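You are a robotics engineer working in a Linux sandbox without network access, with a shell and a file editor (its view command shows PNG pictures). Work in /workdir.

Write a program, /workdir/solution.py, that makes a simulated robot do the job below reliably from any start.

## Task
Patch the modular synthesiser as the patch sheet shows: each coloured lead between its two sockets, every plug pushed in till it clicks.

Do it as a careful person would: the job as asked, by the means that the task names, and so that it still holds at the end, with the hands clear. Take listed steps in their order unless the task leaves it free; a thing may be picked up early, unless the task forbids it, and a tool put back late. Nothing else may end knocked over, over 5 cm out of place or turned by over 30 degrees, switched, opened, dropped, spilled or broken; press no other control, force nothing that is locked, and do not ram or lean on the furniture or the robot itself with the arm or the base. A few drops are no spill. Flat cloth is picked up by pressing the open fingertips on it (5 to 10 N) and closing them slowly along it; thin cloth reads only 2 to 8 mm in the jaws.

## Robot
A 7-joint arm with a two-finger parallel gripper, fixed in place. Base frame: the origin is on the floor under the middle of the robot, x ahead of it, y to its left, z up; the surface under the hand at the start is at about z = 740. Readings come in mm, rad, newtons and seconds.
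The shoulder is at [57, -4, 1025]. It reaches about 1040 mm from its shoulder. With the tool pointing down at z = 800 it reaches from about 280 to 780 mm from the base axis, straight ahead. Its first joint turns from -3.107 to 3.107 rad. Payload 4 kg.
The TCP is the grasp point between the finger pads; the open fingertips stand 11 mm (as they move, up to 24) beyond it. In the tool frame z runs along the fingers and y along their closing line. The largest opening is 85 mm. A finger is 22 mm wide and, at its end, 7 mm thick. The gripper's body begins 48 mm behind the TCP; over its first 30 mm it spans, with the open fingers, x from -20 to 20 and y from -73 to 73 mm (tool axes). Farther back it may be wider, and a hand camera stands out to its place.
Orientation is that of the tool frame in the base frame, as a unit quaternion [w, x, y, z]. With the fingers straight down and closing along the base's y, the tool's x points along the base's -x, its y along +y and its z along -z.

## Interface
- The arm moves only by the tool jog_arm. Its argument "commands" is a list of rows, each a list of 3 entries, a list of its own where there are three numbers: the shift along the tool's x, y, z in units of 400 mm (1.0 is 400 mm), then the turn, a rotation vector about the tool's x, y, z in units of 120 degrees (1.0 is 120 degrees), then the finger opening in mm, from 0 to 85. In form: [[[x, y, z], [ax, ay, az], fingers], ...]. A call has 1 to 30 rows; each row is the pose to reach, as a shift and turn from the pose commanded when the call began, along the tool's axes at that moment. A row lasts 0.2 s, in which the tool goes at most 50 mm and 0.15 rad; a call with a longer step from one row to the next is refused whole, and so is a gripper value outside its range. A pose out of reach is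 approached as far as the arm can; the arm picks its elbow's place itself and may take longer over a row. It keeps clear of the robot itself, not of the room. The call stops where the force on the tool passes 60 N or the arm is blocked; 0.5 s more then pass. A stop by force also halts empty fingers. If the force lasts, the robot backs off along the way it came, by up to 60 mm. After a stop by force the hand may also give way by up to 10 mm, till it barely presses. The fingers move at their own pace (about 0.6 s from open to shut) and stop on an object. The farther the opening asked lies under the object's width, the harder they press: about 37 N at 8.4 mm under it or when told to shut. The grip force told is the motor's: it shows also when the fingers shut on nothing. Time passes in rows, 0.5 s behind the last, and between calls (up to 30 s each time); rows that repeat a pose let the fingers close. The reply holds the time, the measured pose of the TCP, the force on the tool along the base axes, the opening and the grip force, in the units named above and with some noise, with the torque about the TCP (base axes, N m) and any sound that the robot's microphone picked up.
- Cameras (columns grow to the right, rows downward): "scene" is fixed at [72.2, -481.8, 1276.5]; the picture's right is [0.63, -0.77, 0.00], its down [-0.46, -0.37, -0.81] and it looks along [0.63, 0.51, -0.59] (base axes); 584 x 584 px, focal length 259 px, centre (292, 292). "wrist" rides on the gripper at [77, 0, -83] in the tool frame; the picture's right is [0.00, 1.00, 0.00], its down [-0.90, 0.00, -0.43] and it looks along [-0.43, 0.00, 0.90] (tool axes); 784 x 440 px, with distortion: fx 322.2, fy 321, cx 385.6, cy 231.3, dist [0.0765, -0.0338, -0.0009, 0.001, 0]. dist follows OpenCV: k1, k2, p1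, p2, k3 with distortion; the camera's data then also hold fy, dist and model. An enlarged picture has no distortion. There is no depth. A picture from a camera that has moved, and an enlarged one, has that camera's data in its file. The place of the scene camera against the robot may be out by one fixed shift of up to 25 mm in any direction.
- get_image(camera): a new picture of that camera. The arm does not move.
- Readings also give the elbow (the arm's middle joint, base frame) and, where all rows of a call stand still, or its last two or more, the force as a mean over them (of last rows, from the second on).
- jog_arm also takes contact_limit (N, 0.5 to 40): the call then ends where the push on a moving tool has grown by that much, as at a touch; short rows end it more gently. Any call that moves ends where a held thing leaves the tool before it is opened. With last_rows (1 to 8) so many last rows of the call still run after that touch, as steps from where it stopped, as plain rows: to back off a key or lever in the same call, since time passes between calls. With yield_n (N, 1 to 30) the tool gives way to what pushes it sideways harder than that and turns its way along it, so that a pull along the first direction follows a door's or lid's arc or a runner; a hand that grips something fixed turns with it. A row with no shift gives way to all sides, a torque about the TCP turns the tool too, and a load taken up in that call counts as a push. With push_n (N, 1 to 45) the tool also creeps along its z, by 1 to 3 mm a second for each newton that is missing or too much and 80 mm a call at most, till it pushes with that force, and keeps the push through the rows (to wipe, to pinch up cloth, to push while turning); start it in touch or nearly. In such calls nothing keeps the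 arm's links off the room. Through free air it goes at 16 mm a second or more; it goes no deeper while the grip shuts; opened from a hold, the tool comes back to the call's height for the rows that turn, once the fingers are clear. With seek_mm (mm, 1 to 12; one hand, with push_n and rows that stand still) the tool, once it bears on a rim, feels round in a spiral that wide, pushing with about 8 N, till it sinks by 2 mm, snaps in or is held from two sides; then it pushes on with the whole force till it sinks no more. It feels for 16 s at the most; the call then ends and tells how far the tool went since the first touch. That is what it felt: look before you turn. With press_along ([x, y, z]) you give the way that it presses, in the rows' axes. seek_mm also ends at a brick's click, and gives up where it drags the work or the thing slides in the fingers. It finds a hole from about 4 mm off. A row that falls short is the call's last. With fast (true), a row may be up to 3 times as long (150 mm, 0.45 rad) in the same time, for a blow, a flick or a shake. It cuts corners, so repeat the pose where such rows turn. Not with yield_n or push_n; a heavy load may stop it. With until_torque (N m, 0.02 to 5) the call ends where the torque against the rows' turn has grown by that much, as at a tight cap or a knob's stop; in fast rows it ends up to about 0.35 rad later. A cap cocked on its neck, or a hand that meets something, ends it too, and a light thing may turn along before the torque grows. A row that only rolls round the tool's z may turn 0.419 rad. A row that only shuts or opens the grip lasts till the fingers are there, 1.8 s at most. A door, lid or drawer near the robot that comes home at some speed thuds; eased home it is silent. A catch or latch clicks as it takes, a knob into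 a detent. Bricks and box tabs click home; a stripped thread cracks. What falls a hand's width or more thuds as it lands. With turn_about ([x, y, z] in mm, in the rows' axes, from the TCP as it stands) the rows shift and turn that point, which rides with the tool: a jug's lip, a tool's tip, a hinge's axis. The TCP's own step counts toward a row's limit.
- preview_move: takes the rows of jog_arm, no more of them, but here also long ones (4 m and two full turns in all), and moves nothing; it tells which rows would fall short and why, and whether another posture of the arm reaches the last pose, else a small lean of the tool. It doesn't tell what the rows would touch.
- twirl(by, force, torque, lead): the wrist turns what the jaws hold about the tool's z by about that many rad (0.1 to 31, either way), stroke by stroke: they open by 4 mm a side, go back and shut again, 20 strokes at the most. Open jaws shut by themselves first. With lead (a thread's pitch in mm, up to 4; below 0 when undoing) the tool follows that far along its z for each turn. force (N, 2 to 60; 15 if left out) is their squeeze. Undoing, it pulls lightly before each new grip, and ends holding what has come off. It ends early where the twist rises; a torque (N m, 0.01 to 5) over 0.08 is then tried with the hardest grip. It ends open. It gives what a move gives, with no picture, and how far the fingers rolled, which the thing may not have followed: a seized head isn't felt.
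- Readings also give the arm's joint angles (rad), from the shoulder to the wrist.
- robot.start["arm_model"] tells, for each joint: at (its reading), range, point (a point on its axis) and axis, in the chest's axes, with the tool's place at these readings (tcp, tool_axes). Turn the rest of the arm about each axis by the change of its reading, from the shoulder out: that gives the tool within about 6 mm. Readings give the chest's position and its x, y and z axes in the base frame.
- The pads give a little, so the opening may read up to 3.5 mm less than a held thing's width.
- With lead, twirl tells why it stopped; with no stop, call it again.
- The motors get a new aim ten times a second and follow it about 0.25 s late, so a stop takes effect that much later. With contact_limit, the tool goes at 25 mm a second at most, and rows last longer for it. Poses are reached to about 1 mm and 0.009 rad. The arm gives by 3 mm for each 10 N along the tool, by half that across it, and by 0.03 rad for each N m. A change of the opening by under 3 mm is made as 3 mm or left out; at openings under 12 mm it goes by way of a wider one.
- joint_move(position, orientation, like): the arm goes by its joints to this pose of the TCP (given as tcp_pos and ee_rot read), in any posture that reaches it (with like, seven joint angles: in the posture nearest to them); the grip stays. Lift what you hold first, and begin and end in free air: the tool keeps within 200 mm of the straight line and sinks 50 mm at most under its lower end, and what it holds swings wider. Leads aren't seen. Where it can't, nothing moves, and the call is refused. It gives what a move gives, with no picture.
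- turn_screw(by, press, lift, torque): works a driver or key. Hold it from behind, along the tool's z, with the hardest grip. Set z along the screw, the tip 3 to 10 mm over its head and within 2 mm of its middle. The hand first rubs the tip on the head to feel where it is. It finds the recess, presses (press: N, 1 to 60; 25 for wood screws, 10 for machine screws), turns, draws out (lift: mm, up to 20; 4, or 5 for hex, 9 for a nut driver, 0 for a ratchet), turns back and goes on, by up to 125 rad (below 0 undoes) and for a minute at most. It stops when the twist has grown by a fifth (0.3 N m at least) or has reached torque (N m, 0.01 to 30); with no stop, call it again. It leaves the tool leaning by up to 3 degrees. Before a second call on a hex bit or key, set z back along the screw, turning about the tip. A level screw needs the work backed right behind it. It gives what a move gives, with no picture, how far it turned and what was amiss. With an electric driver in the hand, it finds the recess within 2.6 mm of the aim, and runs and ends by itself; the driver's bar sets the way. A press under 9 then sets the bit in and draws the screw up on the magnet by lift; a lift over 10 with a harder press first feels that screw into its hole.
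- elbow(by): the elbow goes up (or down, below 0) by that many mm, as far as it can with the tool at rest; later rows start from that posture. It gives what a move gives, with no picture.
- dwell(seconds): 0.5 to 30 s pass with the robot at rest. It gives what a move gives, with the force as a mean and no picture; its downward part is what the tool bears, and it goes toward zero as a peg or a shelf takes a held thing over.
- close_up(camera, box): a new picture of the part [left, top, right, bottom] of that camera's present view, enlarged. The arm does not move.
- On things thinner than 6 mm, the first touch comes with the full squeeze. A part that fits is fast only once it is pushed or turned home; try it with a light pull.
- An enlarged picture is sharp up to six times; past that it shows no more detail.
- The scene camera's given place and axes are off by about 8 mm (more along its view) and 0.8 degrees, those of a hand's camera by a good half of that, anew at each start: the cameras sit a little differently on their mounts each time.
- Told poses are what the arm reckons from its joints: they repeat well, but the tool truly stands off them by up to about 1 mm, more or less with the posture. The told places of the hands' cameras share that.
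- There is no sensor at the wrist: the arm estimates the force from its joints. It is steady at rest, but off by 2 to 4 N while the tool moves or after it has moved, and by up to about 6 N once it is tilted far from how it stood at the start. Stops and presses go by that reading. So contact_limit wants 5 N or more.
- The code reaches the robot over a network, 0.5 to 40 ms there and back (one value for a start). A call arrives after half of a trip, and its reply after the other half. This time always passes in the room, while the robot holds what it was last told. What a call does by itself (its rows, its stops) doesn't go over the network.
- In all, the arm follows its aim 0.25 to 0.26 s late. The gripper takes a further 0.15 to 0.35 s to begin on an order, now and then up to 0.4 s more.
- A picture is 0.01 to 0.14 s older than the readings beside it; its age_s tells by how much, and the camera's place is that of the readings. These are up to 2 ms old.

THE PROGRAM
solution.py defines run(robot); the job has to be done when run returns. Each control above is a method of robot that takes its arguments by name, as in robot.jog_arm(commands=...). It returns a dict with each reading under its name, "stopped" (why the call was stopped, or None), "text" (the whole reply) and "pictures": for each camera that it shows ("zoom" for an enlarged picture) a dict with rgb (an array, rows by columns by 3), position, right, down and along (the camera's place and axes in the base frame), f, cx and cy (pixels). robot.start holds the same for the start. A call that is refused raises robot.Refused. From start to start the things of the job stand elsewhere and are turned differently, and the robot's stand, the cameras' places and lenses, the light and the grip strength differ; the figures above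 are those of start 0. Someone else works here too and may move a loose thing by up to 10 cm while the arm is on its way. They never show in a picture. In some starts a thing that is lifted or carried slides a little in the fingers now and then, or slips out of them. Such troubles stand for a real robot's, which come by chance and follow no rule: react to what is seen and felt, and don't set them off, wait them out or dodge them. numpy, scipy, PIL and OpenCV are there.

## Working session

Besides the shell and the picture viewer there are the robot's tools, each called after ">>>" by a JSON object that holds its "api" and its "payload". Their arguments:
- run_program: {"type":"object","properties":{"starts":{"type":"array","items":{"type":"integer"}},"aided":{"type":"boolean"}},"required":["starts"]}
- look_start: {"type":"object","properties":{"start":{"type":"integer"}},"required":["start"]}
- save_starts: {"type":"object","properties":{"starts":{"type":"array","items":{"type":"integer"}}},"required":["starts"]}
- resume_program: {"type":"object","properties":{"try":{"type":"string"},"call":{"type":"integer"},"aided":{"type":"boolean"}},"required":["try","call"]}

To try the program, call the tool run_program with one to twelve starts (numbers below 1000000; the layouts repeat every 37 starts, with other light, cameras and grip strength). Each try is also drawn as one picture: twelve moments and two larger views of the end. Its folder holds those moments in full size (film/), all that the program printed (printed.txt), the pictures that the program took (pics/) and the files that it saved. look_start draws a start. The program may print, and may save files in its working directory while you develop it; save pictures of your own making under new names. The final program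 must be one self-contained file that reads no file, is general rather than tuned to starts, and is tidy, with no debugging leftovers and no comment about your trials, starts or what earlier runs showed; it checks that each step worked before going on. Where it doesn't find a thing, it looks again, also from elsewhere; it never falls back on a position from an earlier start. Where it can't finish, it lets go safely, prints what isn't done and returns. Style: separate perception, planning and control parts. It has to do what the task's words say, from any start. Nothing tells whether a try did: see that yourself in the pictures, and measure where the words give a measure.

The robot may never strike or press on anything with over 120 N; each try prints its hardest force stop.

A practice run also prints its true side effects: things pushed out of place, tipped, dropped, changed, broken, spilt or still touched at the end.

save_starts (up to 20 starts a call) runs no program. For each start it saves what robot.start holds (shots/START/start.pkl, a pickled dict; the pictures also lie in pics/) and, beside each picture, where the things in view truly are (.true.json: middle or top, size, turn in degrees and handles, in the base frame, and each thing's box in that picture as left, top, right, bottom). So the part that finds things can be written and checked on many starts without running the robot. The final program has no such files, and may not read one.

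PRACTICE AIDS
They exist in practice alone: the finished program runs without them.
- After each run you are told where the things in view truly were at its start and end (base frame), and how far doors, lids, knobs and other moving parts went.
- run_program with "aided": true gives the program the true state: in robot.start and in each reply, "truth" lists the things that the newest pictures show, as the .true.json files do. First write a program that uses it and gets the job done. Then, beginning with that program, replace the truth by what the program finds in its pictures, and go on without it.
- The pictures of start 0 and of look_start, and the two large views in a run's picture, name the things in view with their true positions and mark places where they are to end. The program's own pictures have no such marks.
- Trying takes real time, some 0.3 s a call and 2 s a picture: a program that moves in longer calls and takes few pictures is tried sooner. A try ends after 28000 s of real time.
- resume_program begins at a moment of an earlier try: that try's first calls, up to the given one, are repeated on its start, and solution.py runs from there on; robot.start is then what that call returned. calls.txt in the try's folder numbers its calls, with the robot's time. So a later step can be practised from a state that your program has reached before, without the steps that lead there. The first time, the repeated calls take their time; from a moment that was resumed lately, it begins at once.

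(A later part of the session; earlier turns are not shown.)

>>> {"api": "run_program", "payload": {"starts": [1013,1014,1015,1016,1017,1018,1019,1020,1021,1022,1023,1024]}}

```text
start 1013: the program ran to its end; ended at 1371 s after 560 calls; force stops 0; side effects: none; picture: runs/050_start1013/film.png
truly, at the start (base frame, mm): red synthesiser lead middle [432.0, 294.0, 743.0]; red synthesiser plug middle [337.0, 221.0, 747.0], turned -41.0 degrees; red synthesiser plug middle [372.0, 191.0, 747.0], turned -41.0 degrees; yellow synthesiser lead middle [40.0, 786.0, 743.0]; yellow synthesiser plug middle [-86.0, 736.0, 747.0], turned -59.0 degrees; yellow synthesiser plug middle [-62.0, 697.0, 747.0], turned -59.0 degrees; blue synthesiser lead middle [156.0, 403.0, 743.0]; blue synthesiser plug middle [247.0, 324.0, 747.0], turned 60.0 degrees; blue synthesiser plug middle [270.0, 363.0, 747.0], turned 60.0 degrees; green synthesiser lead middle [202.0, 710.0, 743.0]; green synthesiser plug middle [83.0, 690.0, 747.0], turned -70.0 degrees; green synthesiser plug middle [99.0, 647.0, 747.0], turned -70.0 degrees; purple synthesiser lead middle [634.0, 294.0, 743.0]; purple synthesiser plug middle [591.0, 181.0, 747.0], turned -10.0 degrees; purple synthesiser plug middle [636.0, 173.0, 747.0], turned -10.0 degrees
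truly, at the end (base frame, mm): red synthesiser lead middle [109.0, 536.0, 819.0]; red synthesiser plug middle [103.0, 580.0, 800.0], turned 119.0 degrees; red synthesiser plug middle [201.0, 475.0, 800.0], turned 131.0 degrees; yellow synthesiser lead middle [68.0, 424.0, 767.0]; yellow synthesiser plug middle [222.0, 338.0, 748.0], turned 68.0 degrees; yellow synthesiser plug middle [124.0, 551.0, 804.0], turned 141.0 degrees; blue synthesiser lead middle [135.0, 390.0, 813.0]; blue synthesiser plug middle [226.0, 449.0, 800.0], turned 135.0 degrees; blue synthesiser plug middle [177.0, 501.0, 800.0], turned 160.0 degrees; green synthesiser lead middle [180.0, 708.0, 743.0]; green synthesiser plug middle [62.0, 651.0, 748.0], turned -54.0 degrees; green synthesiser plug middle [98.0, 652.0, 751.0], turned -65.0 degrees; purple synthesiser lead middle [634.0, 294.0, 743.0]; purple synthesiser plug middle [591.0, 181.0, 747.0], turned -10.0 degrees; purple synthesiser plug middle [636.0, 173.0, 747.0], turned -10.0 degrees; modular synthesiser middle [287.0, 481.0, 804.0], turned -47.0 degrees
Setback: the fingers did not get down beside the plug
Setback: the fingers did not get down beside the plug
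Setback: the plug did not come out of socket 2
Setback: the plug did not come out of socket 2
Setback: the plug did not come out of socket 2
Setback: the plug did not come out of socket 2
Setback: the plug did not come out of socket 2
Setback: the plug did not come out of socket 2
Stopped: too many steps failed. Not done: yellow in socket 2, yellow in socket 8, green in socket 7, green in socket 10, purple in socket 9, purple in socket 11.

start 1014: the program ran to its end; ended at 1027 s after 358 calls; force stops 0; side effects: none; picture: runs/050_start1014/film.png
truly, at the start (base frame, mm): red synthesiser lead middle [664.0, 218.0, 746.0]; red synthesiser plug middle [548.0, 177.0, 747.0], turned -60.0 degrees; red synthesiser plug middle [581.0, 134.0, 747.0], turned -55.0 degrees; yellow synthesiser lead middle [84.0, 689.0, 743.0]; blue synthesiser lead middle [170.0, 346.0, 743.0]; blue synthesiser plug middle [285.0, 312.0, 747.0], turned 84.0 degrees; blue synthesiser plug middle [290.0, 357.0, 747.0], turned 84.0 degrees; green synthesiser lead middle [218.0, 524.0, 743.0]; green synthesiser plug middle [101.0, 494.0, 747.0], turned -65.0 degrees; green synthesiser plug middle [121.0, 453.0, 747.0], turned -65.0 degrees; purple synthesiser lead middle [657.0, 191.0, 744.0]; purple synthesiser plug middle [612.0, 80.0, 747.0], turned -12.0 degrees; purple synthesiser plug middle [651.0, 72.0, 747.0], turned -10.0 degrees; modular synthesiser middle [427.0, 433.0, 804.0], turned -47.0 degrees
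truly, at the end (base frame, mm): red synthesiser lead middle [235.0, 475.0, 823.0]; red synthesiser plug middle [360.0, 475.0, 800.0], turned 117.0 degrees; red synthesiser plug middle [282.0, 595.0, 800.0], turned 154.0 degrees; yellow synthesiser lead middle [283.0, 424.0, 829.0]; yellow synthesiser plug middle [301.0, 565.0, 800.0], turned 130.0 degrees; yellow synthesiser plug middle [419.0, 384.0, 801.0], turned 153.0 degrees; blue synthesiser lead middle [268.0, 417.0, 819.0]; blue synthesiser plug middle [379.0, 444.0, 800.0], turned 98.0 degrees; blue synthesiser plug middle [340.0, 505.0, 800.0], turned 129.0 degrees; green synthesiser lead middle [337.0, 310.0, 825.0]; green synthesiser plug middle [458.0, 324.0, 800.0], turned 96.0 degrees; green synthesiser plug middle [399.0, 414.0, 800.0], turned 129.0 degrees; purple synthesiser lead middle [368.0, 271.0, 830.0]; purple synthesiser plug middle [477.0, 293.0, 800.0], turned 52.0 degrees; purple synthesiser plug middle [438.0, 354.0, 800.0], turned -51.0 degrees; modular synthesiser middle [445.0, 466.0, 804.0], turned -57.0 degrees
Patched: red 1 to 5, yellow 2 to 8, blue 4 to 6, green 7 to 10, purple 9 to 11

start 1015: the program ran to its end; ended at 1001 s after 359 calls; force stops 0; side effects: none; picture: runs/050_start1015/film.png
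truly, at the start (base frame, mm): red synthesiser lead middle [480.0, 253.0, 743.0]; red synthesiser plug middle [363.0, 224.0, 747.0], turned -65.0 degrees; red synthesiser plug middle [383.0, 182.0, 747.0], turned -65.0 degrees; yellow synthesiser lead middle [79.0, 766.0, 743.0]; yellow synthesiser plug middle [-46.0, 716.0, 747.0], turned -59.0 degrees; yellow synthesiser plug middle [-23.0, 677.0, 747.0], turned -59.0 degrees; blue synthesiser lead middle [227.0, 367.0, 743.0]; blue synthesiser plug middle [317.0, 286.0, 747.0], turned 59.0 degrees; blue synthesiser plug middle [341.0, 325.0, 747.0], turned 59.0 degrees; green synthesiser lead middle [179.0, 595.0, 743.0]; green synthesiser plug middle [58.0, 589.0, 747.0], turned -76.0 degrees; green synthesiser plug middle [70.0, 544.0, 747.0], turned -76.0 degrees; purple synthesiser lead middle [611.0, 303.0, 743.0]; purple synthesiser plug middle [564.0, 192.0, 747.0], turned -12.0 degrees; purple synthesiser plug middle [609.0, 182.0, 747.0], turned -12.0 degrees; modular synthesiser middle [371.0, 528.0, 804.0], turned -55.0 degrees
truly, at the end (base frame, mm): red synthesiser lead middle [158.0, 532.0, 829.0]; red synthesiser plug middle [285.0, 534.0, 800.0], turned 122.0 degrees; red synthesiser plug middle [203.0, 652.0, 800.0], turned 141.0 degrees; yellow synthesiser lead middle [208.0, 482.0, 832.0]; yellow synthesiser plug middle [224.0, 623.0, 800.0], turned 96.0 degrees; yellow synthesiser plug middle [347.0, 446.0, 800.0], turned 125.0 degrees; blue synthesiser lead middle [193.0, 474.0, 824.0]; blue synthesiser plug middle [306.0, 505.0, 800.0], turned 99.0 degrees; blue synthesiser plug middle [265.0, 564.0, 800.0], turned 127.0 degrees; green synthesiser lead middle [267.0, 371.0, 826.0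]; green synthesiser plug middle [388.0, 386.0, 800.0], turned 96.0 degrees; green synthesiser plug middle [326.0, 475.0, 800.0], turned 125.0 degrees; purple synthesiser lead middle [297.0, 325.0, 832.0]; purple synthesiser plug middle [408.0, 357.0, 800.0], turned 98.0 degrees; purple synthesiser plug middle [367.0, 416.0, 800.0], turned 128.0 degrees; modular synthesiser middle [371.0, 528.0, 804.0], turned -55.0 degrees
Patched: red 1 to 5, yellow 2 to 8, blue 4 to 6, green 7 to 10, purple 9 to 11

start 1016: the program ran to its end; ended at 973 s after 366 calls; force stops 0; side effects: none; picture: runs/050_start1016/film.png
truly, at the start (base frame, mm): red synthesiser lead middle [595.0, -190.0, 743.0]; red synthesiser plug middle [475.0, -200.0, 747.0], turned -74.0 degrees; red synthesiser plug middle [488.0, -244.0, 747.0], turned -74.0 degrees; yellow synthesiser lead middle [603.0, 496.0, 743.0]; yellow synthesiser plug middle [468.0, 492.0, 747.0], turned -79.0 degrees; yellow synthesiser plug middle [477.0, 447.0, 747.0], turned -79.0 degrees; blue synthesiser lead middle [473.0, 120.0, 743.0]; blue synthesiser plug middle [422.0, 10.0, 747.0], turned -14.0 degrees; blue synthesiser plug middle [466.0, -1.0, 747.0], turned -14.0 degrees; green synthesiser lead middle [698.0, 412.0, 743.0]; green synthesiser plug middle [577.0, 413.0, 747.0], turned -79.0 degrees; green synthesiser plug middle [586.0, 368.0, 747.0], turned -79.0 degrees; purple synthesiser lead middle [705.0, -345.0, 743.0]; purple synthesiser plug middle [595.0, -294.0, 747.0], turned -104.0 degrees; purple synthesiser plug middle [584.0, -338.0, 747.0], turned -104.0 degrees; modular synthesiser middle [687.0, 79.0, 804.0], turned -72.0 degrees
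truly, at the end (base frame, mm): red synthesiser lead middle [485.0, 143.0, 828.0]; red synthesiser plug middle [606.0, 110.0, 800.0], turned 113.0 degrees; red synthesiser plug middle [562.0, 247.0, 800.0], turned 134.0 degrees; yellow synthesiser lead middle [518.0, 82.0, 835.0]; yellow synthesiser plug middle [573.0, 212.0, 800.0], turned 109.0 degrees; yellow synthesiser plug middle [640.0, 7.0, 801.0], turned 138.0 degrees; blue synthesiser lead middle [503.0, 74.0, 827.0]; blue synthesiser plug middle [618.0, 76.0, 800.0], turned 102.0 degrees; blue synthesiser plug middle [595.0, 144.0, 800.0], turned 134.0 degrees; green synthesiser lead middle [542.0, -42.0, 827.0]; green synthesiser plug middle [662.0, -61.0, 800.0], turned 81.0 degrees; green synthesiser plug middle [629.0, 42.0, 800.0], turned 116.0 degrees; purple synthesiser lead middle [558.0, -94.0, 829.0]; purple synthesiser plug middle [673.0, -95.0, 800.0], turned 83.0 degrees; purple synthesiser plug middle [651.0, -27.0, 800.0], turned 110.0 degrees; modular synthesiser middle [687.0, 79.0, 804.0], turned -72.0 degrees
Patched: red 1 to 5, yellow 2 to 8, blue 4 to 6, green 7 to 10, purple 9 to 11

start 1017: the program ran to its end; ended at 1034 s after 341 calls; force stops 0; side effects: none; picture: runs/050_start1017/film.png
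truly, at the start (base frame, mm): red synthesiser lead middle [423.0, -238.0, 743.0]; red synthesiser plug middle [304.0, -229.0, 747.0], turned -83.0 degrees; red synthesiser plug middle [309.0, -274.0, 747.0], turned -83.0 degrees; yellow synthesiser lead middle [552.0, 409.0, 743.0]; yellow synthesiser plug middle [420.0, 381.0, 747.0], turned -68.0 degrees; blue synthesiser lead middle [306.0, -27.0, 743.0]; blue synthesiser plug middle [308.0, -148.0, 747.0], turned 12.0 degrees; blue synthesiser plug middle [353.0, -138.0, 747.0], turned 12.0 degrees; green synthesiser lead middle [442.0, 197.0, 743.0]; green synthesiser plug middle [350.0, 223.0, 747.0], turned -123.0 degrees; green synthesiser plug middle [324.0, 185.0, 747.0], turned -123.0 degrees; purple synthesiser lead middle [432.0, -430.0, 743.0]; purple synthesiser plug middle [311.0, -428.0, 747.0], turned -80.0 degrees; purple synthesiser plug middle [320.0, -473.0, 747.0], turned -80.0 degrees
truly, at the end (base frame, mm): red synthesiser lead middle [386.0, 36.0, 819.0]; red synthesiser plug middle [472.0, 113.0, 800.0], turned 66.0 degrees; red synthesiser plug middle [479.0, -31.0, 800.0], turned 91.0 degrees; yellow synthesiser lead middle [387.0, -35.0, 825.0]; yellow synthesiser plug middle [474.0, 77.0, 800.0], turned 93.0 degrees; yellow synthesiser plug middle [484.0, -139.0, 801.0], turned 119.0 degrees; blue synthesiser lead middle [372.0, -29.0, 812.0]; blue synthesiser plug middle [481.0, -67.0, 800.0], turned 35.0 degrees; blue synthesiser plug middle [477.0, 5.0, 800.0], turned 93.0 degrees; green synthesiser lead middle [389.0, -190.0, 811.0]; green synthesiser plug middle [487.0, -211.0, 800.0], turned 86.0 degrees; green synthesiser plug middle [482.0, -103.0, 800.0], turned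 87.0 degrees; purple synthesiser lead middle [378.0, -213.0, 829.0]; purple synthesiser plug middle [489.0, -247.0, 800.0], turned 65.0 degrees; purple synthesiser plug middle [486.0, -175.0, 800.0], turned 93.0 degrees; modular synthesiser middle [548.0, -82.0, 804.0], turned -87.0 degrees
Patched: red 1 to 5, yellow 2 to 8, blue 4 to 6, green 7 to 10, purple 9 to 11

start 1018: the program ran to its end; ended at 1022 s after 366 calls; force stops 0; side effects: none; picture: runs/050_start1018/film.png
truly, at the start (base frame, mm): red synthesiser lead middle [635.0, -194.0, 743.0]; red synthesiser plug middle [515.0, -201.0, 747.0], turned -75.0 degrees; red synthesiser plug middle [527.0, -245.0, 747.0], turned -75.0 degrees; yellow synthesiser lead middle [572.0, 433.0, 743.0]; yellow synthesiser plug middle [437.0, 437.0, 747.0], turned -82.0 degrees; yellow synthesiser plug middle [443.0, 392.0, 747.0], turned -82.0 degrees; blue synthesiser lead middle [504.0, 63.0, 743.0]; blue synthesiser plug middle [438.0, -38.0, 747.0], turned -22.0 degrees; blue synthesiser plug middle [480.0, -56.0, 747.0], turned -22.0 degrees; green synthesiser lead middle [620.0, 228.0, 743.0]; green synthesiser plug middle [500.0, 240.0, 747.0], turned -84.0 degrees; green synthesiser plug middle [505.0, 194.0, 747.0], turned -84.0 degrees; purple synthesiser lead middle [670.0, -430.0, 743.0]; purple synthesiser plug middle [571.0, -362.0, 747.0], turned -114.0 degrees; purple synthesiser plug middle [552.0, -404.0, 747.0], turned -114.0 degrees; modular synthesiser middle [679.0, 44.0, 804.0], turned -90.0 degrees
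truly, at the end (base frame, mm): red synthesiser lead middle [602.0, 228.0, 839.0]; red synthesiser plug middle [679.0, 261.0, 800.0], turned 15.0 degrees; red synthesiser plug middle [656.0, 119.0, 800.0], turned 79.0 degrees; yellow synthesiser lead middle [560.0, 136.0, 824.0]; yellow synthesiser plug middle [674.0, 225.0, 800.0], turned 81.0 degrees; yellow synthesiser plug middle [638.0, 12.0, 800.0], turned 106.0 degrees; blue synthesiser lead middle [547.0, 122.0, 823.0]; blue synthesiser plug middle [650.0, 83.0, 800.0], turned 84.0 degrees; blue synthesiser plug middle [661.0, 154.0, 800.0], turned 108.0 degrees; green synthesiser lead middle [528.0, -2.0, 823.0]; green synthesiser plug middle [626.0, -59.0, 800.0], turned 77.0 degrees; green synthesiser plug middle [644.0, 48.0, 800.0], turned 109.0 degrees; purple synthesiser lead middle [523.0, -41.0, 829.0]; purple synthesiser plug middle [632.0, -23.0, 800.0], turned 81.0 degrees; purple synthesiser plug middle [620.0, -94.0, 800.0], turned 146.0 degrees; modular synthesiser middle [713.0, 54.0, 804.0], turned -100.0 degrees
Patched: red 1 to 5, yellow 2 to 8, blue 4 to 6, green 7 to 10, purple 9 to 11

start 1019: the program ran to its end; ended at 939 s after 336 calls; force stops 0; side effects: none; picture: runs/050_start1019/film.png
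truly, at the start (base frame, mm): red synthesiser lead middle [448.0, -137.0, 743.0]; red synthesiser plug middle [337.0, -91.0, 747.0], turned -102.0 degrees; red synthesiser plug middle [328.0, -135.0, 747.0], turned -102.0 degrees; yellow synthesiser lead middle [514.0, 528.0, 743.0]; yellow synthesiser plug middle [405.0, 608.0, 747.0], turned -117.0 degrees; yellow synthesiser plug middle [384.0, 567.0, 747.0], turned -117.0 degrees; blue synthesiser lead middle [278.0, 217.0, 743.0]; blue synthesiser plug middle [322.0, 105.0, 747.0], turned 33.0 degrees; blue synthesiser plug middle [361.0, 130.0, 747.0], turned 33.0 degrees; green synthesiser lead middle [444.0, 299.0, 743.0]; green synthesiser plug middle [335.0, 352.0, 747.0], turned -105.0 degrees; green synthesiser plug middle [324.0, 307.0, 747.0], turned -105.0 degrees; purple synthesiser lead middle [541.0, -354.0, 743.0]; purple synthesiser plug middle [448.0, -277.0, 747.0], turned -119.0 degrees; purple synthesiser plug middle [426.0, -317.0, 747.0], turned -119.0 degrees; modular synthesiser middle [561.0, 147.0, 804.0], turned -102.0 degrees
truly, at the end (base frame, mm): red synthesiser lead middle [418.0, 301.0, 824.0]; red synthesiser plug middle [507.0, 214.0, 800.0], turned 84.0 degrees; red synthesiser plug middle [537.0, 354.0, 800.0], turned 108.0 degrees; yellow synthesiser lead middle [417.0, 232.0, 831.0]; yellow synthesiser plug middle [529.0, 319.0, 800.0], turned 85.0 degrees; yellow synthesiser plug middle [485.0, 108.0, 800.0], turned 109.0 degrees; blue synthesiser lead middle [401.0, 239.0, 821.0]; blue synthesiser plug middle [500.0, 178.0, 800.0], turned 53.0 degrees; blue synthesiser plug middle [515.0, 249.0, 800.0], turned 79.0 degrees; green synthesiser lead middle [384.0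, 110.0, 820.0]; green synthesiser plug middle [492.0, 143.0, 800.0], turned 75.0 degrees; green synthesiser plug middle [470.0, 38.0, 800.0], turned 136.0 degrees; purple synthesiser lead middle [370.0, 60.0, 821.0]; purple synthesiser plug middle [478.0, 73.0, 800.0], turned 84.0 degrees; purple synthesiser plug middle [463.0, 2.0, 800.0], turned 148.0 degrees; modular synthesiser middle [561.0, 147.0, 804.0], turned -102.0 degrees
Patched: red 1 to 5, yellow 2 to 8, blue 4 to 6, green 7 to 10, purple 9 to 11

start 1020: the program ran to its end; ended at 1095 s after 351 calls; force stops 0; side effects: none; picture: runs/050_start1020/film.png
truly, at the start (base frame, mm): red synthesiser lead middle [416.0, -360.0, 743.0]; red synthesiser plug middle [327.0, -280.0, 747.0], turned -121.0 degrees; red synthesiser plug middle [303.0, -320.0, 747.0], turned -121.0 degrees; yellow synthesiser lead middle [514.0, 496.0, 743.0]; yellow synthesiser plug middle [382.0, 464.0, 747.0], turned -67.0 degrees; yellow synthesiser plug middle [400.0, 422.0, 747.0], turned -67.0 degrees; blue synthesiser lead middle [458.0, 120.0, 743.0]; blue synthesiser plug middle [402.0, 13.0, 747.0], turned -17.0 degrees; blue synthesiser plug middle [447.0, 0.0, 747.0], turned -17.0 degrees; green synthesiser lead middle [440.0, 259.0, 743.0]; green synthesiser plug middle [334.0, 316.0, 747.0], turned -107.0 degrees; green synthesiser plug middle [320.0, 272.0, 747.0], turned -107.0 degrees; purple synthesiser lead middle [552.0, -417.0, 743.0]; purple synthesiser plug middle [434.0, -390.0, 747.0], turned -92.0 degrees; purple synthesiser plug middle [433.0, -436.0, 747.0], turned -92.0 degrees; modular synthesiser middle [579.0, -31.0, 804.0], turned -92.0 degrees
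truly, at the end (base frame, mm): red synthesiser lead middle [413.0, 99.0, 826.0]; red synthesiser plug middle [515.0, 26.0, 800.0], turned 92.0 degrees; red synthesiser plug middle [521.0, 169.0, 800.0], turned 111.0 degrees; yellow synthesiser lead middle [422.0, 29.0, 833.0]; yellow synthesiser plug middle [520.0, 133.0, 800.0], turned 93.0 degrees; yellow synthesiser plug middle [510.0, -83.0, 801.0], turned 117.0 degrees; blue synthesiser lead middle [405.0, 26.0, 825.0]; blue synthesiser plug middle [513.0, -11.0, 800.0], turned 88.0 degrees; blue synthesiser plug middle [516.0, 61.0, 800.0], turned 117.0 degrees; green synthesiser lead middle [402.0, -94.0, 825.0]; green synthesiser plug middle [507.0, -154.0, 800.0], turned 61.0 degrees; green synthesiser plug middle [512.0, -47.0, 800.0], turned 87.0 degrees; purple synthesiser lead middle [398.0, -150.0, 827.0]; purple synthesiser plug middle [506.0, -190.0, 800.0], turned 74.0 degrees; purple synthesiser plug middle [509.0, -118.0, 800.0], turned 93.0 degrees; modular synthesiser middle [579.0, -31.0, 804.0], turned -92.0 degrees
Setback: the fingers shut to 5.9 mm on the purple plug
Patched: red 1 to 5, yellow 2 to 8, blue 4 to 6, green 7 to 10, purple 9 to 11

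start 1021: the program ran to its end; ended at 993 s after 348 calls; force stops 0; side effects: none; picture: runs/050_start1021/film.png
truly, at the start (base frame, mm): red synthesiser lead middle [551.0, 103.0, 743.0]; red synthesiser plug middle [435.0, 63.0, 747.0], turned -50.0 degrees; red synthesiser plug middle [465.0, 28.0, 747.0], turned -50.0 degrees; yellow synthesiser lead middle [203.0, 680.0, 743.0]; yellow synthesiser plug middle [113.0, 578.0, 747.0], turned -32.0 degrees; yellow synthesiser plug middle [152.0, 554.0, 747.0], turned -32.0 degrees; blue synthesiser lead middle [404.0, 188.0, 743.0]; blue synthesiser plug middle [497.0, 111.0, 748.0], turned 61.0 degrees; blue synthesiser plug middle [519.0, 151.0, 747.0], turned 61.0 degrees; green synthesiser lead middle [256.0, 529.0, 743.0]; green synthesiser plug middle [179.0, 453.0, 747.0], turned -51.0 degrees; green synthesiser plug middle [208.0, 417.0, 747.0], turned -51.0 degrees; purple synthesiser lead middle [738.0, -55.0, 743.0]; purple synthesiser plug middle [619.0, -75.0, 747.0], turned -69.0 degrees; purple synthesiser plug middle [635.0, -118.0, 747.0], turned -70.0 degrees; modular synthesiser middle [478.0, 400.0, 804.0], turned -41.0 degrees
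truly, at the end (base frame, mm): red synthesiser lead middle [264.0, 360.0, 828.0]; red synthesiser plug middle [393.0, 386.0, 800.0], turned 139.0 degrees; red synthesiser plug middle [285.0, 481.0, 800.0], turned 150.0 degrees; yellow synthesiser lead middle [331.0, 315.0, 835.0]; yellow synthesiser plug middle [312.0, 457.0, 800.0], turned 143.0 degrees; yellow synthesiser plug middle [475.0, 314.0, 801.0], turned 170.0 degrees; blue synthesiser lead middle [319.0, 305.0, 825.0]; blue synthesiser plug middle [420.0, 362.0, 800.0], turned 117.0 degrees; blue synthesiser plug middle [366.0, 409.0, 800.0], turned 139.0 degrees; green synthesiser lead middle [429.0, 229.0, 833.0]; green synthesiser plug middle [448.0, 338.0, 800.0], turned 144.0 degrees; green synthesiser plug middle [529.0, 267.0, 800.0], turned -156.0 degrees; purple synthesiser lead middle [453.0, 187.0, 832.0]; purple synthesiser plug middle [556.0, 243.0, 800.0], turned 110.0 degrees; purple synthesiser plug middle [502.0, 291.0, 800.0], turned 142.0 degrees; modular synthesiser middle [478.0, 400.0, 804.0], turned -41.0 degrees
Patched: red 1 to 5, yellow 2 to 8, blue 4 to 6, green 7 to 10, purple 9 to 11

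start 1022: the program ran to its end; ended at 929 s after 345 calls; force stops 0; side effects: none; picture: runs/050_start1022/film.png
truly, at the start (base frame, mm): red synthesiser lead middle [652.0, 159.0, 743.0]; red synthesiser plug middle [540.0, 117.0, 747.0], turned -58.0 degrees; red synthesiser plug middle [564.0, 78.0, 747.0], turned -58.0 degrees; yellow synthesiser lead middle [179.0, 634.0, 743.0]; yellow synthesiser plug middle [45.0, 618.0, 747.0], turned -73.0 degrees; yellow synthesiser plug middle [58.0, 574.0, 747.0], turned -73.0 degrees; blue synthesiser lead middle [310.0, 429.0, 743.0]; blue synthesiser plug middle [358.0, 318.0, 747.0], turned 35.0 degrees; blue synthesiser plug middle [396.0, 345.0, 747.0], turned 35.0 degrees; green synthesiser lead middle [240.0, 538.0, 744.0]; green synthesiser plug middle [189.0, 437.0, 747.0], turned -28.0 degrees; green synthesiser plug middle [229.0, 415.0, 747.0], turned -28.0 degrees; purple synthesiser lead middle [857.0, 155.0, 743.0]; purple synthesiser plug middle [738.0, 136.0, 747.0], turned -70.0 degrees; purple synthesiser plug middle [754.0, 93.0, 747.0], turned -70.0 degrees
truly, at the end (base frame, mm): red synthesiser lead middle [300.0, 441.0, 828.0]; red synthesiser plug middle [420.0, 479.0, 800.0], turned 145.0 degrees; red synthesiser plug middle [308.0, 570.0, 800.0], turned 166.0 degrees; yellow synthesiser lead middle [362.0, 408.0, 834.0]; yellow synthesiser plug middle [336.0, 547.0, 800.0], turned 146.0 degrees; yellow synthesiser plug middle [504.0, 412.0, 801.0], turned 171.0 degrees; blue synthesiser lead middle [349.0, 396.0, 824.0]; blue synthesiser plug middle [448.0, 457.0, 800.0], turned 114.0 degrees; blue synthesiser plug middle [392.0, 502.0, 800.0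], turned 141.0 degrees; green synthesiser lead middle [462.0, 311.0, 814.0]; green synthesiser plug middle [560.0, 366.0, 800.0], turned 132.0 degrees; green synthesiser plug middle [476.0, 434.0, 800.0], turned 135.0 degrees; purple synthesiser lead middle [490.0, 282.0, 832.0]; purple synthesiser plug middle [588.0, 344.0, 800.0], turned 113.0 degrees; purple synthesiser plug middle [532.0, 389.0, 800.0], turned 148.0 degrees; modular synthesiser middle [504.0, 498.0, 804.0], turned -39.0 degrees
Patched: red 1 to 5, yellow 2 to 8, blue 4 to 6, green 7 to 10, purple 9 to 11

start 1023: the program ran to its end; ended at 1218 s after 358 calls; force stops 0; side effects: none; picture: runs/050_start1023/film.png
truly, at the start (base frame, mm): red synthesiser lead middle [532.0, -141.0, 743.0]; red synthesiser plug middle [414.0, -158.0, 747.0], turned -71.0 degrees; red synthesiser plug middle [429.0, -201.0, 747.0], turned -71.0 degrees; yellow synthesiser lead middle [438.0, 522.0, 743.0]; yellow synthesiser plug middle [319.0, 586.0, 747.0], turned -108.0 degrees; yellow synthesiser plug middle [304.0, 542.0, 747.0], turned -108.0 degrees; blue synthesiser lead middle [245.0, 87.0, 742.0]; blue synthesiser plug middle [277.0, -30.0, 747.0], turned 27.0 degrees; blue synthesiser plug middle [318.0, -8.0, 747.0], turned 27.0 degrees; green synthesiser lead middle [521.0, 437.0, 743.0]; green synthesiser plug middle [408.0, 479.0, 747.0], turned -99.0 degrees; green synthesiser plug middle [401.0, 433.0, 747.0], turned -99.0 degrees; purple synthesiser lead middle [550.0, -372.0, 743.0]; purple synthesiser plug middle [448.0, -307.0, 747.0], turned -112.0 degrees; purple synthesiser plug middle [431.0, -350.0, 747.0], turned -112.0 degrees; modular synthesiser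 middle [503.0, 128.0, 804.0], turned -80.0 degrees
truly, at the end (base frame, mm): red synthesiser lead middle [331.0, 220.0, 827.0]; red synthesiser plug middle [402.0, 310.0, 800.0], turned 44.0 degrees; red synthesiser plug middle [428.0, 169.0, 800.0], turned 99.0 degrees; yellow synthesiser lead middle [332.0, 156.0, 820.0]; yellow synthesiser plug middle [408.0, 275.0, 800.0], turned 106.0 degrees; yellow synthesiser plug middle [447.0, 63.0, 800.0], turned 129.0 degrees; blue synthesiser lead middle [328.0, 146.0, 827.0]; blue synthesiser plug middle [422.0, 204.0, 800.0], turned 101.0 degrees; blue synthesiser plug middle [435.0, 133.0, 800.0], turned 130.0 degrees; green synthesiser lead middle [357.0, 28.0, 822.0]; green synthesiser plug middle [441.0, 98.0, 800.0], turned 74.0 degrees; green synthesiser plug middle [461.0, -8.0, 800.0], turned 100.0 degrees; purple synthesiser lead middle [370.0, -48.0, 802.0]; purple synthesiser plug middle [467.0, -44.0, 800.0], turned 71.0 degrees; purple synthesiser plug middle [454.0, 27.0, 800.0], turned 101.0 degrees; modular synthesiser middle [504.0, 128.0, 804.0], turned -80.0 degrees
Patched: red 1 to 5, yellow 2 to 8, blue 4 to 6, green 7 to 10, purple 9 to 11

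start 1024: the program ran to its end; ended at 1163 s after 371 calls; force stops 0; side effects: none; picture: runs/050_start1024/film.png
truly, at the start (base frame, mm): red synthesiser lead middle [567.0, -209.0, 743.0]; red synthesiser plug middle [448.0, -190.0, 747.0], turned -88.0 degrees; red synthesiser plug middle [450.0, -236.0, 747.0], turned -88.0 degrees; yellow synthesiser lead middle [514.0, 444.0, 743.0]; yellow synthesiser plug middle [388.0, 493.0, 747.0], turned -102.0 degrees; yellow synthesiser plug middle [379.0, 448.0, 747.0], turned -102.0 degrees; blue synthesiser lead middle [372.0, 145.0, 743.0]; blue synthesiser plug middle [334.0, 31.0, 747.0], turned -7.0 degrees; blue synthesiser plug middle [380.0, 25.0, 747.0], turned -7.0 degrees; green synthesiser lead middle [419.0, 323.0, 743.0]; green synthesiser plug middle [299.0, 324.0, 747.0], turned -80.0 degrees; green synthesiser plug middle [307.0, 279.0, 747.0], turned -80.0 degrees; purple synthesiser lead middle [564.0, -383.0, 743.0]; purple synthesiser plug middle [449.0, -348.0, 747.0], turned -96.0 degrees; purple synthesiser plug middle [444.0, -393.0, 747.0], turned -96.0 degrees; modular synthesiser middle [531.0, 83.0, 804.0], turned -81.0 degrees
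truly, at the end (base frame, mm): red synthesiser lead middle [351.0, 168.0, 821.0]; red synthesiser plug middle [425.0, 263.0, 800.0], turned 39.0 degrees; red synthesiser plug middle [452.0, 122.0, 800.0], turned 105.0 degrees; yellow synthesiser lead middle [349.0, 109.0, 825.0]; yellow synthesiser plug middle [432.0, 228.0, 800.0], turned 101.0 degrees; yellow synthesiser plug middle [472.0, 16.0, 801.0], turned 125.0 degrees; blue synthesiser lead middle [351.0, 116.0, 828.0]; blue synthesiser plug middle [445.0, 157.0, 800.0], turned 108.0 degrees; blue synthesiser plug middle [458.0, 86.0, 800.0], turned 166.0 degrees; green synthesiser lead middle [408.0, 25.0, 816.0]; green synthesiser plug middle [485.0, -55.0, 800.0], turned 101.0 degrees; green synthesiser plug middle [465.0, 51.0, 800.0], turned 179.0 degrees; purple synthesiser lead middle [377.0, -75.0, 829.0]; purple synthesiser plug middle [492.0, -91.0, 800.0], turned 70.0 degrees; purple synthesiser plug middle [478.0, -20.0, 800.0], turned 106.0 degrees; modular synthesiser middle [527.0, 81.0, 804.0], turned -79.0 degrees
Setback: stopped in row 2: the force on the tool changed by as much as was asked
Patched: red 1 to 5, yellow 2 to 8, blue 4 to 6, green 7 to 10, purple 9 to 11
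```

```bash
cd /workdir; cmp solution.py dev/final_v14.py && echo same; wc -l dev/src/*.py; cat dev/mk.sh; ls runs/050_start1013/pics | wc -l; ls runs/050_start1013/film; cat runs/050_start1013/printed.txt
```

```text
same
   252 dev/src/00_head.py
   135 dev/src/10_view.py
   141 dev/src/20_panel.py
    56 dev/src/30_sheet.py
    72 dev/src/34_desk.py
   198 dev/src/35_plugs.py
   105 dev/src/40_scene.py
   254 dev/src/50_kin.py
   251 dev/src/55_paths.py
   369 dev/src/60_choice.py
   154 dev/src/70_arm.py
   711 dev/src/80_job.py
  2698 total
#!/bin/bash
# mk.sh [maxrounds] [experiment file] -> debug build ; mk.sh final -> clean build
cd /workdir/dev
if [ "$1" = final ]; then cat src/*.py > ../solution.py; else cat src/*.py dbg.py $2 | sed "s/_MAXROUNDS=99/_MAXROUNDS=${1:-99}/" > ../solution.py; fi
python -c "import ast;ast.parse(open('/workdir/solution.py').read())"; wc -l ../solution.py
218
00_0s.png
01_61s.png
02_111s.png
03_148s.png
04_223s.png
05_325s.png
06_456s.png
07_632s.png
08_874s.png
09_1027s.png
10_1201s.png
11_1371s.png
Setback: the fingers did not get down beside the plug
Setback: the fingers did not get down beside the plug
Setback: the plug did not come out of socket 2
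Setback: the plug did not come out of socket 2
Setback: the plug did not come out of socket 2
Setback: the plug did not come out of socket 2
Setback: the plug did not come out of socket 2
Setback: the plug did not come out of socket 2
Stopped: too many steps failed. Not done: yellow in socket 2, yellow in socket 8, green in socket 7, green in socket 10, purple in socket 9, purple in socket 11.
```

View /workdir/runs/050_start1013/film.png

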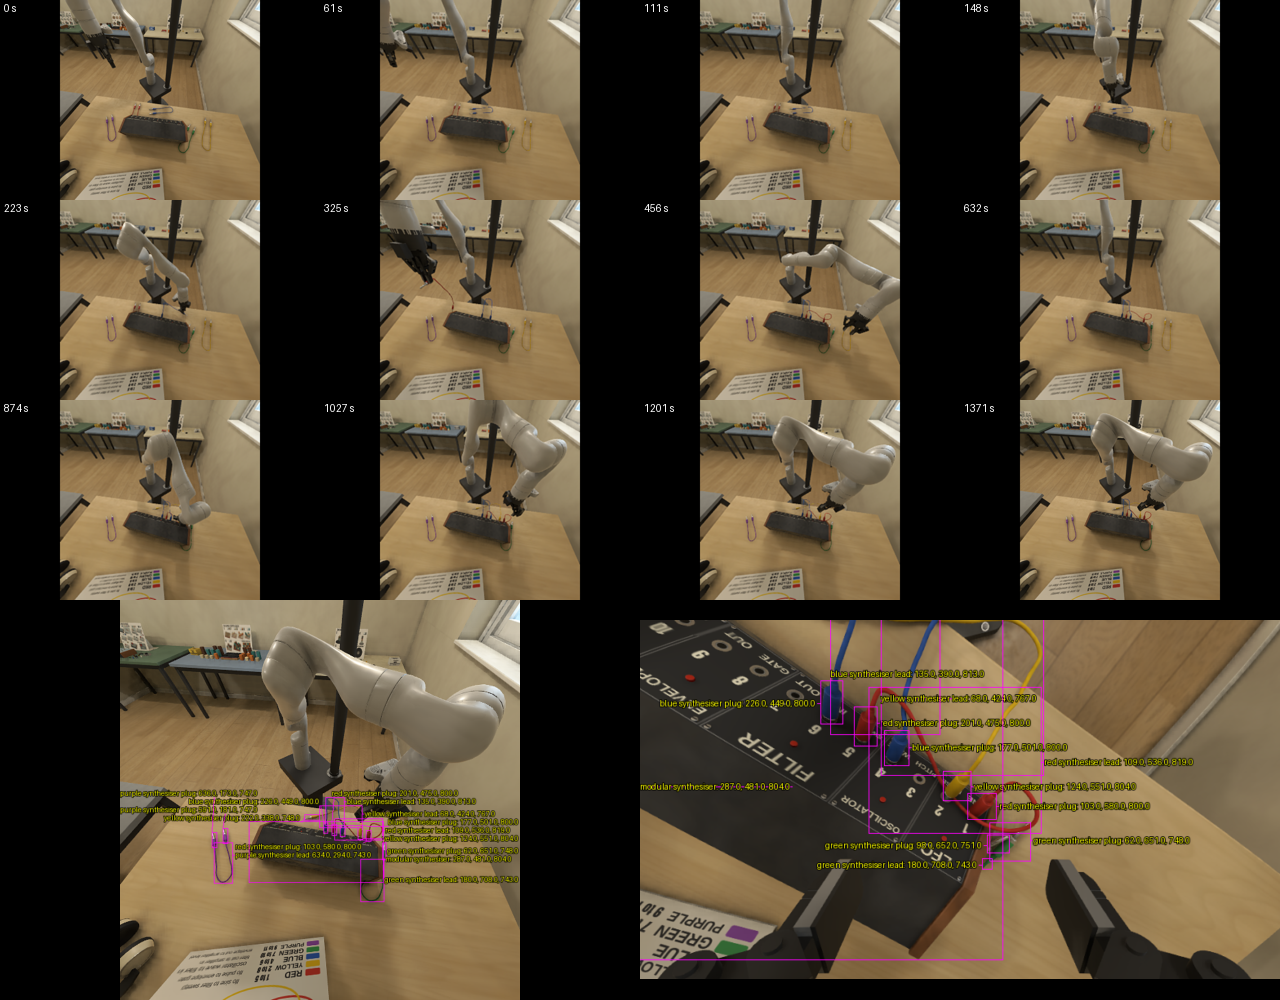

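```bash
cd /workdir; sed -n 1,711p dev/src/80_job.py | head -380
```

```text
# =============================================================================
# Control: looking
# =============================================================================

# Looks, as (target in desk coordinates, azimuth against the synthesiser's, tilt, distance).
DESK_LOOKS = (((0, 60, 20), 0, 6, 400), ((-370, 50, 0), 20, 0, 400), ((370, 50, 0), -25, 0, 400))
PANEL_LOOKS = (((-60, 0, 57), -45, 22, 340), ((60, 0, 57), 30, 22, 340))
SHEET_LOOKS = (((0, -260, 200), -5, 40, 480), ((0, -260, 200), -20, 35, 420), ((0, -260, 160), 15, 45, 540))
SEARCH_LOOKS = (((-150, 120, 0), -30, 0, 330), ((150, 120, 0), -60, 0, 330), ((-480, -20, 0), 0, 15, 430),
                ((480, -20, 0), -40, 15, 430), ((-400, 220, 0), 0, 0, 400), ((400, 220, 0), 0, 0, 400))

# Looks at a seated plug, as (azimuth against the synthesiser's, tilt, distance).
SOCKET_LOOKS = ((-55, 0, 280), (35, -8, 280))

# Ways to shake off a cord, as (opening of the fingers, twist of the hand).
SHAKES = ((WIDE_OPEN, 0), (GRASP_OPENING, 45), (WIDE_OPEN, -90), (GRASP_OPENING, -45), (WIDE_OPEN, 135))


class GiveUp(Exception):
    """The job cannot go on."""


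class Lookout:
    """Takes the hand camera about, and keeps what it has shown."""

    def __init__(self, arm):
        self.arm = arm
        self.kinematics = arm.kinematics
        self.synth = None
        self.scene = None
        self.views = []
        self.doubted = []
        self.patch = {}

    @property
    def desk_z(self):
        return self.synth.desk_z if self.synth else NOMINAL_DESK_Z

    # ---- going about with empty fingers

    def rise(self):
        """Take the hand up to where the arm may swing, shaking off any cord that holds it back."""
        for opening, twist in SHAKES:
            try:
                return self.climb(contact_limit=CORD_LIMIT)
            except Contact:
                self.shake(opening, twist)
        return self.climb()

    def climb(self, **options):
        """Go up; where the arm falls short, unwind the wrist and try again."""
        for turn, aside in ((0, 0), (25, 0), (25, 80), (-25, 80)):
            pose = self.arm.pose
            if pose.place[2] > self.desk_z + TRAVEL_HEIGHT - 15:
                return
            clear = self.kinematics.within_reach(pose.at_height(max(pose.place[2], self.desk_z + 120)))
            bearing = self.kinematics.bearing(pose.place)
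            above = Pose(pose.place + heading(bearing - math.copysign(90, bearing)) * aside,
                         pose.azimuth - turn * np.sign(self.arm.joints[-1]))
            with contextlib.suppress(Shortfall):
                return self.arm.follow([*([] if turn else [clear]), overhead(self.kinematics, above, self.desk_z)],
                                       **options)
        if self.arm.pose.place[2] < self.desk_z + CARRY_HEIGHT:
            raise Setback("the hand could not be raised")

    def shake(self, opening, twist):
        """Ease the pull of a cord that hangs on the hand, and work the fingers and the wrist to be rid of it."""
        pose = self.arm.pose
        eased = pose.shifted(-UP * np.clip(pose.place[2] - self.desk_z - 110, 0, 35))
        turned = self.kinematics.within_reach(replace(eased, azimuth=eased.azimuth + twist))
        if all(clears_things(step, opening, self.synth) for step in (eased, turned)):
            self.arm.nudge_to(eased, 15.0)
            self.arm.set_opening(opening)
            self.arm.nudge_to(turned, 15.0, contact_limit=CORD_LIMIT)

    def travel(self, pose, posture):
        """Go by the joints; to flip the wrist, or where the arm finds no way, by postures high over the desk."""
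        self.rise()
        if not needs_flip(self.arm.joints, posture):
            with contextlib.suppress(Setback):
                return self.arm.swing_to(posture, pose)
        for waypoint in self.kinematics.waypoints(self.arm.joints, posture):
            self.arm.swing_to(waypoint)
        try:
            self.arm.swing_to(posture, pose)
        except Refusal:
            self.arm.follow([pose])

    def face(self, target, azimuth, tilt, distance):
        """Point the camera at the target; returns whether the arm got there."""
        pose, postures = reachable_viewpoint(self.kinematics, self.desk_z, target, azimuth, tilt, distance)
        for posture in sorted(postures, key=lambda joints: (100 * self.kinematics.strain(joints)
                                                            + np.abs(joints - self.arm.joints).sum())):
            try:
                self.travel(pose, posture)
                self.arm.set_opening(WIDE_OPEN)
                return True
            except Setback as setback:
                print("A look failed:", setback)
        return False

    def looks(self, table):
        for target, azimuth, tilt, distance in table:
            if self.face(self.synth.on_desk(target), self.synth.azimuth + azimuth, tilt, distance):
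                yield self.arm.view()

    # ---- the synthesiser and its sheet

    def search_synth(self, view):
        """Find the synthesiser in that picture, or else look round for it."""
        bearing = self.kinematics.bearing(self.synth.origin if self.synth else self.arm.pose.place)

        def views():
            if view:
                yield view
            for turn, reach in [*grid((0, -30, 30), (560, 430)), *grid((-60, 60), (520,))]:
                target = self.kinematics.shoulder * (1, 1, 0) + heading(bearing + turn) * reach
                if self.face(target + UP * (self.desk_z + SOCKET_HEIGHT), bearing + turn - 10, 5, 430):
                    yield self.arm.view()

        for seen in views():
            synth = find_synth(seen, self.synth)
            if synth:
                self.synth = synth
                return
        raise GiveUp("the synthesiser was not found")

    def calibrate(self):
        """Fit the camera's mount and the panel together, from views that agree on where the panel is."""
        for _ in range(3):
            views = list(self.looks(PANEL_LOOKS + DESK_LOOKS[::-1]))
            self.arm.calibration.mount = np.zeros(6)
            synth = self.synth
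            for reach in (9, 3.5, 3.5):
                synth, _ = fit_synth(views, synth, reach, height_doubt=10, calibrate=True)
            close = views[:len(PANEL_LOOKS)] + views[-1:]
            if all(count_of(LAMPS, match_marks(view, synth, 2.5)[0]) >= 3 for view in close):
                self.synth = synth
                self.arm.calibration.learn_wood(views, synth)
                return
            self.search_synth(views[-1] if views else None)
        raise GiveUp("the panel could not be measured")

    def read_patch(self):
        for target, azimuth, tilt, distance in SHEET_LOOKS:
            target = self.synth.on_desk(target)
            if self.face(target, self.synth.azimuth + azimuth, tilt, distance):
                for zoom in (1.7, 1.2):
                    self.patch = read_sheet(self.arm.close_view(target, zoom), self.synth) or {}
                    if self.patch:
                        return
        raise GiveUp("the patch sheet could not be read")

    # ---- the leads

    def look_at_panel(self):
        self.views = list(self.looks(DESK_LOOKS[:1]))
        self.search_synth(self.views[0] if self.views else None)

    def socket_gap(self, number, colour):
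        """How far that plug stands out from home, by close looks; None where it is not in the socket."""
        target = self.synth.plug_at(number, colour).place
        views = [self.arm.close_view(target, 2.5) for azimuth, tilt, distance in SOCKET_LOOKS
                 if self.face(target, self.synth.azimuth + azimuth, tilt, distance)]
        return seated_gap(views or self.views, self.synth, number, colour)

    def missing(self):
        """The leads with a plug that is neither in a socket nor seen on the desk, doubtful ones apart."""
        def count(colour):
            return list(self.scene.seated.values()).count(colour) + sum(
                all(math.dist(plug.place, place) > 20 for place in self.doubted) for plug in self.scene.loose[colour])

        return [colour for colour in self.patch if count(colour) < 2]

    def look_at_leads(self, seated, thorough):
        """Look at the desk: at less where a begun lead's other plug is in sight, at more where plugs are not."""
        edge = self.scene.edge if self.scene else None
        if edge and self.views and not thorough:
            self.scene = Scene.seen_in(self.views, self.synth, seated, edge)
            if any(np.linalg.norm(plug.place - self.synth.origin) < 330
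                   for colour in seated.values() for plug in self.scene.loose[colour]):
                return
        self.views += self.looks(DESK_LOOKS[1:])
        self.scene = Scene.seen_in(self.views, self.synth, seated, edge)
        cords = [(middle, 0, 0, 400) for middle in map(self.scene.cord_middle, self.missing()) if middle is not None]
        for look in [*cords, *SEARCH_LOOKS]:
            if self.missing():
                self.views += self.looks([look])
                self.scene = Scene.seen_in(self.views, self.synth, seated, self.scene.edge)

    # ---- things near the fingers

    def sight_plug(self, plug, earlier_views):
        """The plug as a close look, and those before it, show it; and the picture."""
        view = self.arm.close_view(plug.place, 2.0)
        found, score = plug_on_desk(view, plug.colour, plug.place)
        found, agreement = plug_close_up([*earlier_views, view], found, self.desk_z)
        if score < 0.3 or agreement < 0.4 or abs(wrap(found.azimuth - plug.azimuth)) > 40:
            self.doubted.append(plug.place)
            raise Setback(f"the {plug.colour} plug does not lie as it was seen")
        return found, view

    def sight_grip(self, taken):
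        """How the plug sits between the fingers now (None where that does not show), and the picture."""
        pose = self.arm.pose
        view = self.arm.close_view(pose.to_base(taken.point(-12)), 2.5)
        return held_plug(view, pose, taken), view

    def sight_socket(self, number, view):
        """The panel, shifted to where that socket's ring shows, or else the marks round it; or None."""
        offset = socket_offset(view, self.synth, number)
        if offset is None:
            view = self.arm.view()
            offset = socket_offset(view, self.synth, number)
        if offset is not None:
            return replace(self.synth, origin=self.synth.origin + offset)
        synth, marks = fit_synth([view], self.synth, 3.9, height_doubt=0.5)
        return synth if len(marks) >= 4 else None


# =============================================================================
# Control: handling
# =============================================================================

SEEKING_FORCE, PUSH_FORCES, RESTING_FORCE = 30.0, (30.0, 45.0, 45.0), 5.0
FIRM_PULL, DRAG_FORCE = 35.0, 10.0
SAFE_MARGIN = 55.0

# The room between the fingertips and the panel under which a plug is taken again, and the room then made.
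LEAST_ROOM, AMPLE_ROOM = 4.0, 11.0

# How far up its slope a cheek of the case is taken; after a miss, at the next place.
LOW_STATIONS, HIGH_STATIONS = (-15.0, 5.0, -15.0), (40.0, 60.0, 28.0)

# The pull at which each stage of a move is stopped; those without one go smoothly instead.
STAGE_LIMITS = {"shift": 9.0, "draw": 9.0, "lift": CORD_LIMIT, "approach": CORD_LIMIT}


class Hand:
    """Picks plugs up, carries them, and pushes them home."""

    def __init__(self, arm, lookout):
        self.arm = arm
        self.lookout = lookout
        self.kinematics = arm.kinematics
        self.trail = []
        self.entered = {}
        self.clicked = set()
        self.stand = None
        self.missed_cheeks = 0

    @property
    def synth(self):
        return self.lookout.synth

    def keep_stand(self):
        """Where the case stood before the hand first pulled at it."""
        self.stand = self.stand or self.synth
        return self.stand

    # ---- taking and leaving

    def pick_up(self, move):
        """Take the move's plug off the desk; returns the grip."""
        arm, desk_z = self.arm, self.synth.desk_z
        self.lookout.travel(overhead(self.kinematics, move.grasp(desk_z), desk_z), move.posture)
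        arm.set_opening(GRASP_OPENING + 12)
        views = []
        for i in range(len(CLOSE_LOOKS)):
            arm.follow([close_looks(self.kinematics, move.grasp(desk_z), self.synth)[i]], stride=25.0)
            plug, view = self.lookout.sight_plug(move.plug, views)
            views.append(view)
            move = replace(move, plug=plug)
        arm.set_opening(GRASP_OPENING)
        self.come_down(move.grasp(desk_z), views)
        grip = move.plug.in_tool(arm.pose).centred()
        self.trail = [arm.pose]
        arm.set_opening(0.0)
        if not arm.holds_plug:
            raise Setback(f"the fingers shut to {arm.width:.1f} mm on the {move.plug.colour} plug")
        return grip

    def come_down(self, grasp, views):
        """Bring the open fingers to a grasp, down where the fewest cords are in the way and then along the plug."""
        def hindrance(pose):
            cords = lead_volume(views, finger_ways(pose, self.synth.desk_z)).any(axis=1).sum()
            return cords + np.linalg.norm(pose.place - grasp.place) / 8

        for pose in sorted(ways_in(self.kinematics, grasp, self.synth), key=hindrance)[:3]:
            self.arm.follow([self.kinematics.within_reach(pose.shifted(UP * 30))], stride=25.0)
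            if self.arm.lower_to(pose, TOUCH_LIMIT) < 2.0:
                if pose is not grasp:
                    self.arm.creep([grasp], CORD_LIMIT)
                return
            self.arm.follow([self.arm.pose.shifted(UP * 20)])
        raise Setback("the fingers did not get down beside the plug")

    def let_go(self):
        """Open the fingers a little and draw them off what they held."""
        self.arm.set_opening(GRASP_OPENING)
        self.trail = []
        pose = self.arm.pose
        with contextlib.suppress(Shortfall):
            self.arm.follow([pose.shifted(unit(UP - pose.axes[:, 2]) * 35)], stride=15.0)

    # ---- carrying

    def carry(self, corners, limit):
        """Take the held plug through the corners, noting the way so that it can be brought back."""
        path = fine_path(self.kinematics, self.arm.pose.turned_near(self.trail[-1].azimuth), corners, 25.0)
        try:
            if limit:
                self.arm.creep(path, limit)
            else:
                self.arm.follow(path, stride=25.0, smoothing=6)
        finally:
            reached = self.arm.pose
            nearest = np.argmin([row_count(reached.turned_near(pose.azimuth), pose, 25.0) for pose in path])
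            self.trail += path[:nearest + 1]
        if not self.arm.holds_plug:
            raise Setback("the plug has slipped out of the fingers")

    def bring_back(self):
        """Take the held plug back along its way till it is low over the desk, and set it down well inside the edge."""
        scene, way = self.lookout.scene, []
        for pose in self.trail[-2::-1] or self.trail:
            way.append(pose)
            lowered = pose.at_height(self.trail[0].place[2] + 1.5)
            if pose.place[2] < self.synth.desk_z + 60 and clears_things(lowered, GRASP_OPENING, self.synth):
                break
        self.arm.follow(way, stride=25.0)
        inner = lowered.shifted(-scene.edge[1] * max(0.0, SAFE_MARGIN - scene.edge_margin(lowered.place)))
        if clears_things(inner, GRASP_OPENING, self.synth) and not self.kinematics.overreach(inner):
            self.arm.nudge_to(inner.at_height(self.arm.pose.place[2]), 15.0, contact_limit=CORD_LIMIT)
            lowered = replace(lowered, place=self.arm.pose.at_height(lowered.place[2]).place)
        self.arm.lower_to(lowered, TOUCH_LIMIT)

    def lay_down(self, planner, number, grip, twin_place):
        """Lay the plug that is held before that socket on the desk; returns whether there was a way."""
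        seated = (self.synth.socket(other) for other, colour in self.entered.items() if colour == grip.colour)
        tilt = np.clip(math.degrees(math.atan2(grip.axis[2], -grip.axis[0])), -10, 30)
        tether = next(seated, twin_place)
        corners = planner.laying_path(grip.colour, number, tether, tilt, self.arm.pose, self.arm.joints)
        if corners:
            self.arm.creep([*corners[:-1], corners[-1].shifted(UP * 30)], CORD_LIMIT)
            self.arm.lower_to(corners[-1], TOUCH_LIMIT)
        return corners is not None

    # ---- sockets

    def grip_farther_back(self):
        """Where the fingertips come too near the panel to push a plug home, take it again farther back."""
        pose, inward = self.arm.pose, self.synth.inward
        tips = pose.to_base(grid((-FINGER_HALF_WIDTH, FINGER_HALF_WIDTH), (0,), (FINGER_TIP,)))
        room = ((self.synth.origin - tips) @ inward).min()
        if room < LEAST_ROOM and self.arm.holds_plug:
            self.arm.set_opening(PLUG_WIDTH + 5)
            self.arm.nudge_to(pose.shifted(-inward * (AMPLE_ROOM - room)), 5.0)
            self.arm.set_opening(0.0)

    def push_home(self, number):
        """With the pin in its socket, push straight on till the plug clicks; returns whether it did."""
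        clicks = self.arm.clicks
        for force in PUSH_FORCES:
            self.grip_farther_back()
            if not self.arm.holds_plug:
                break
            self.arm.press(self.synth.inward, force)
            self.arm.press(self.synth.inward, RESTING_FORCE)
            if self.arm.clicks > clicks:
                self.clicked.add(number)
                return True
        return False

    def draw_out(self, number):
        """Pull the held plug out of its socket; returns whether it came.  A case that follows is pushed back."""
        arm, start, inward = self.arm, self.arm.pose, self.synth.inward
        self.keep_stand()
```

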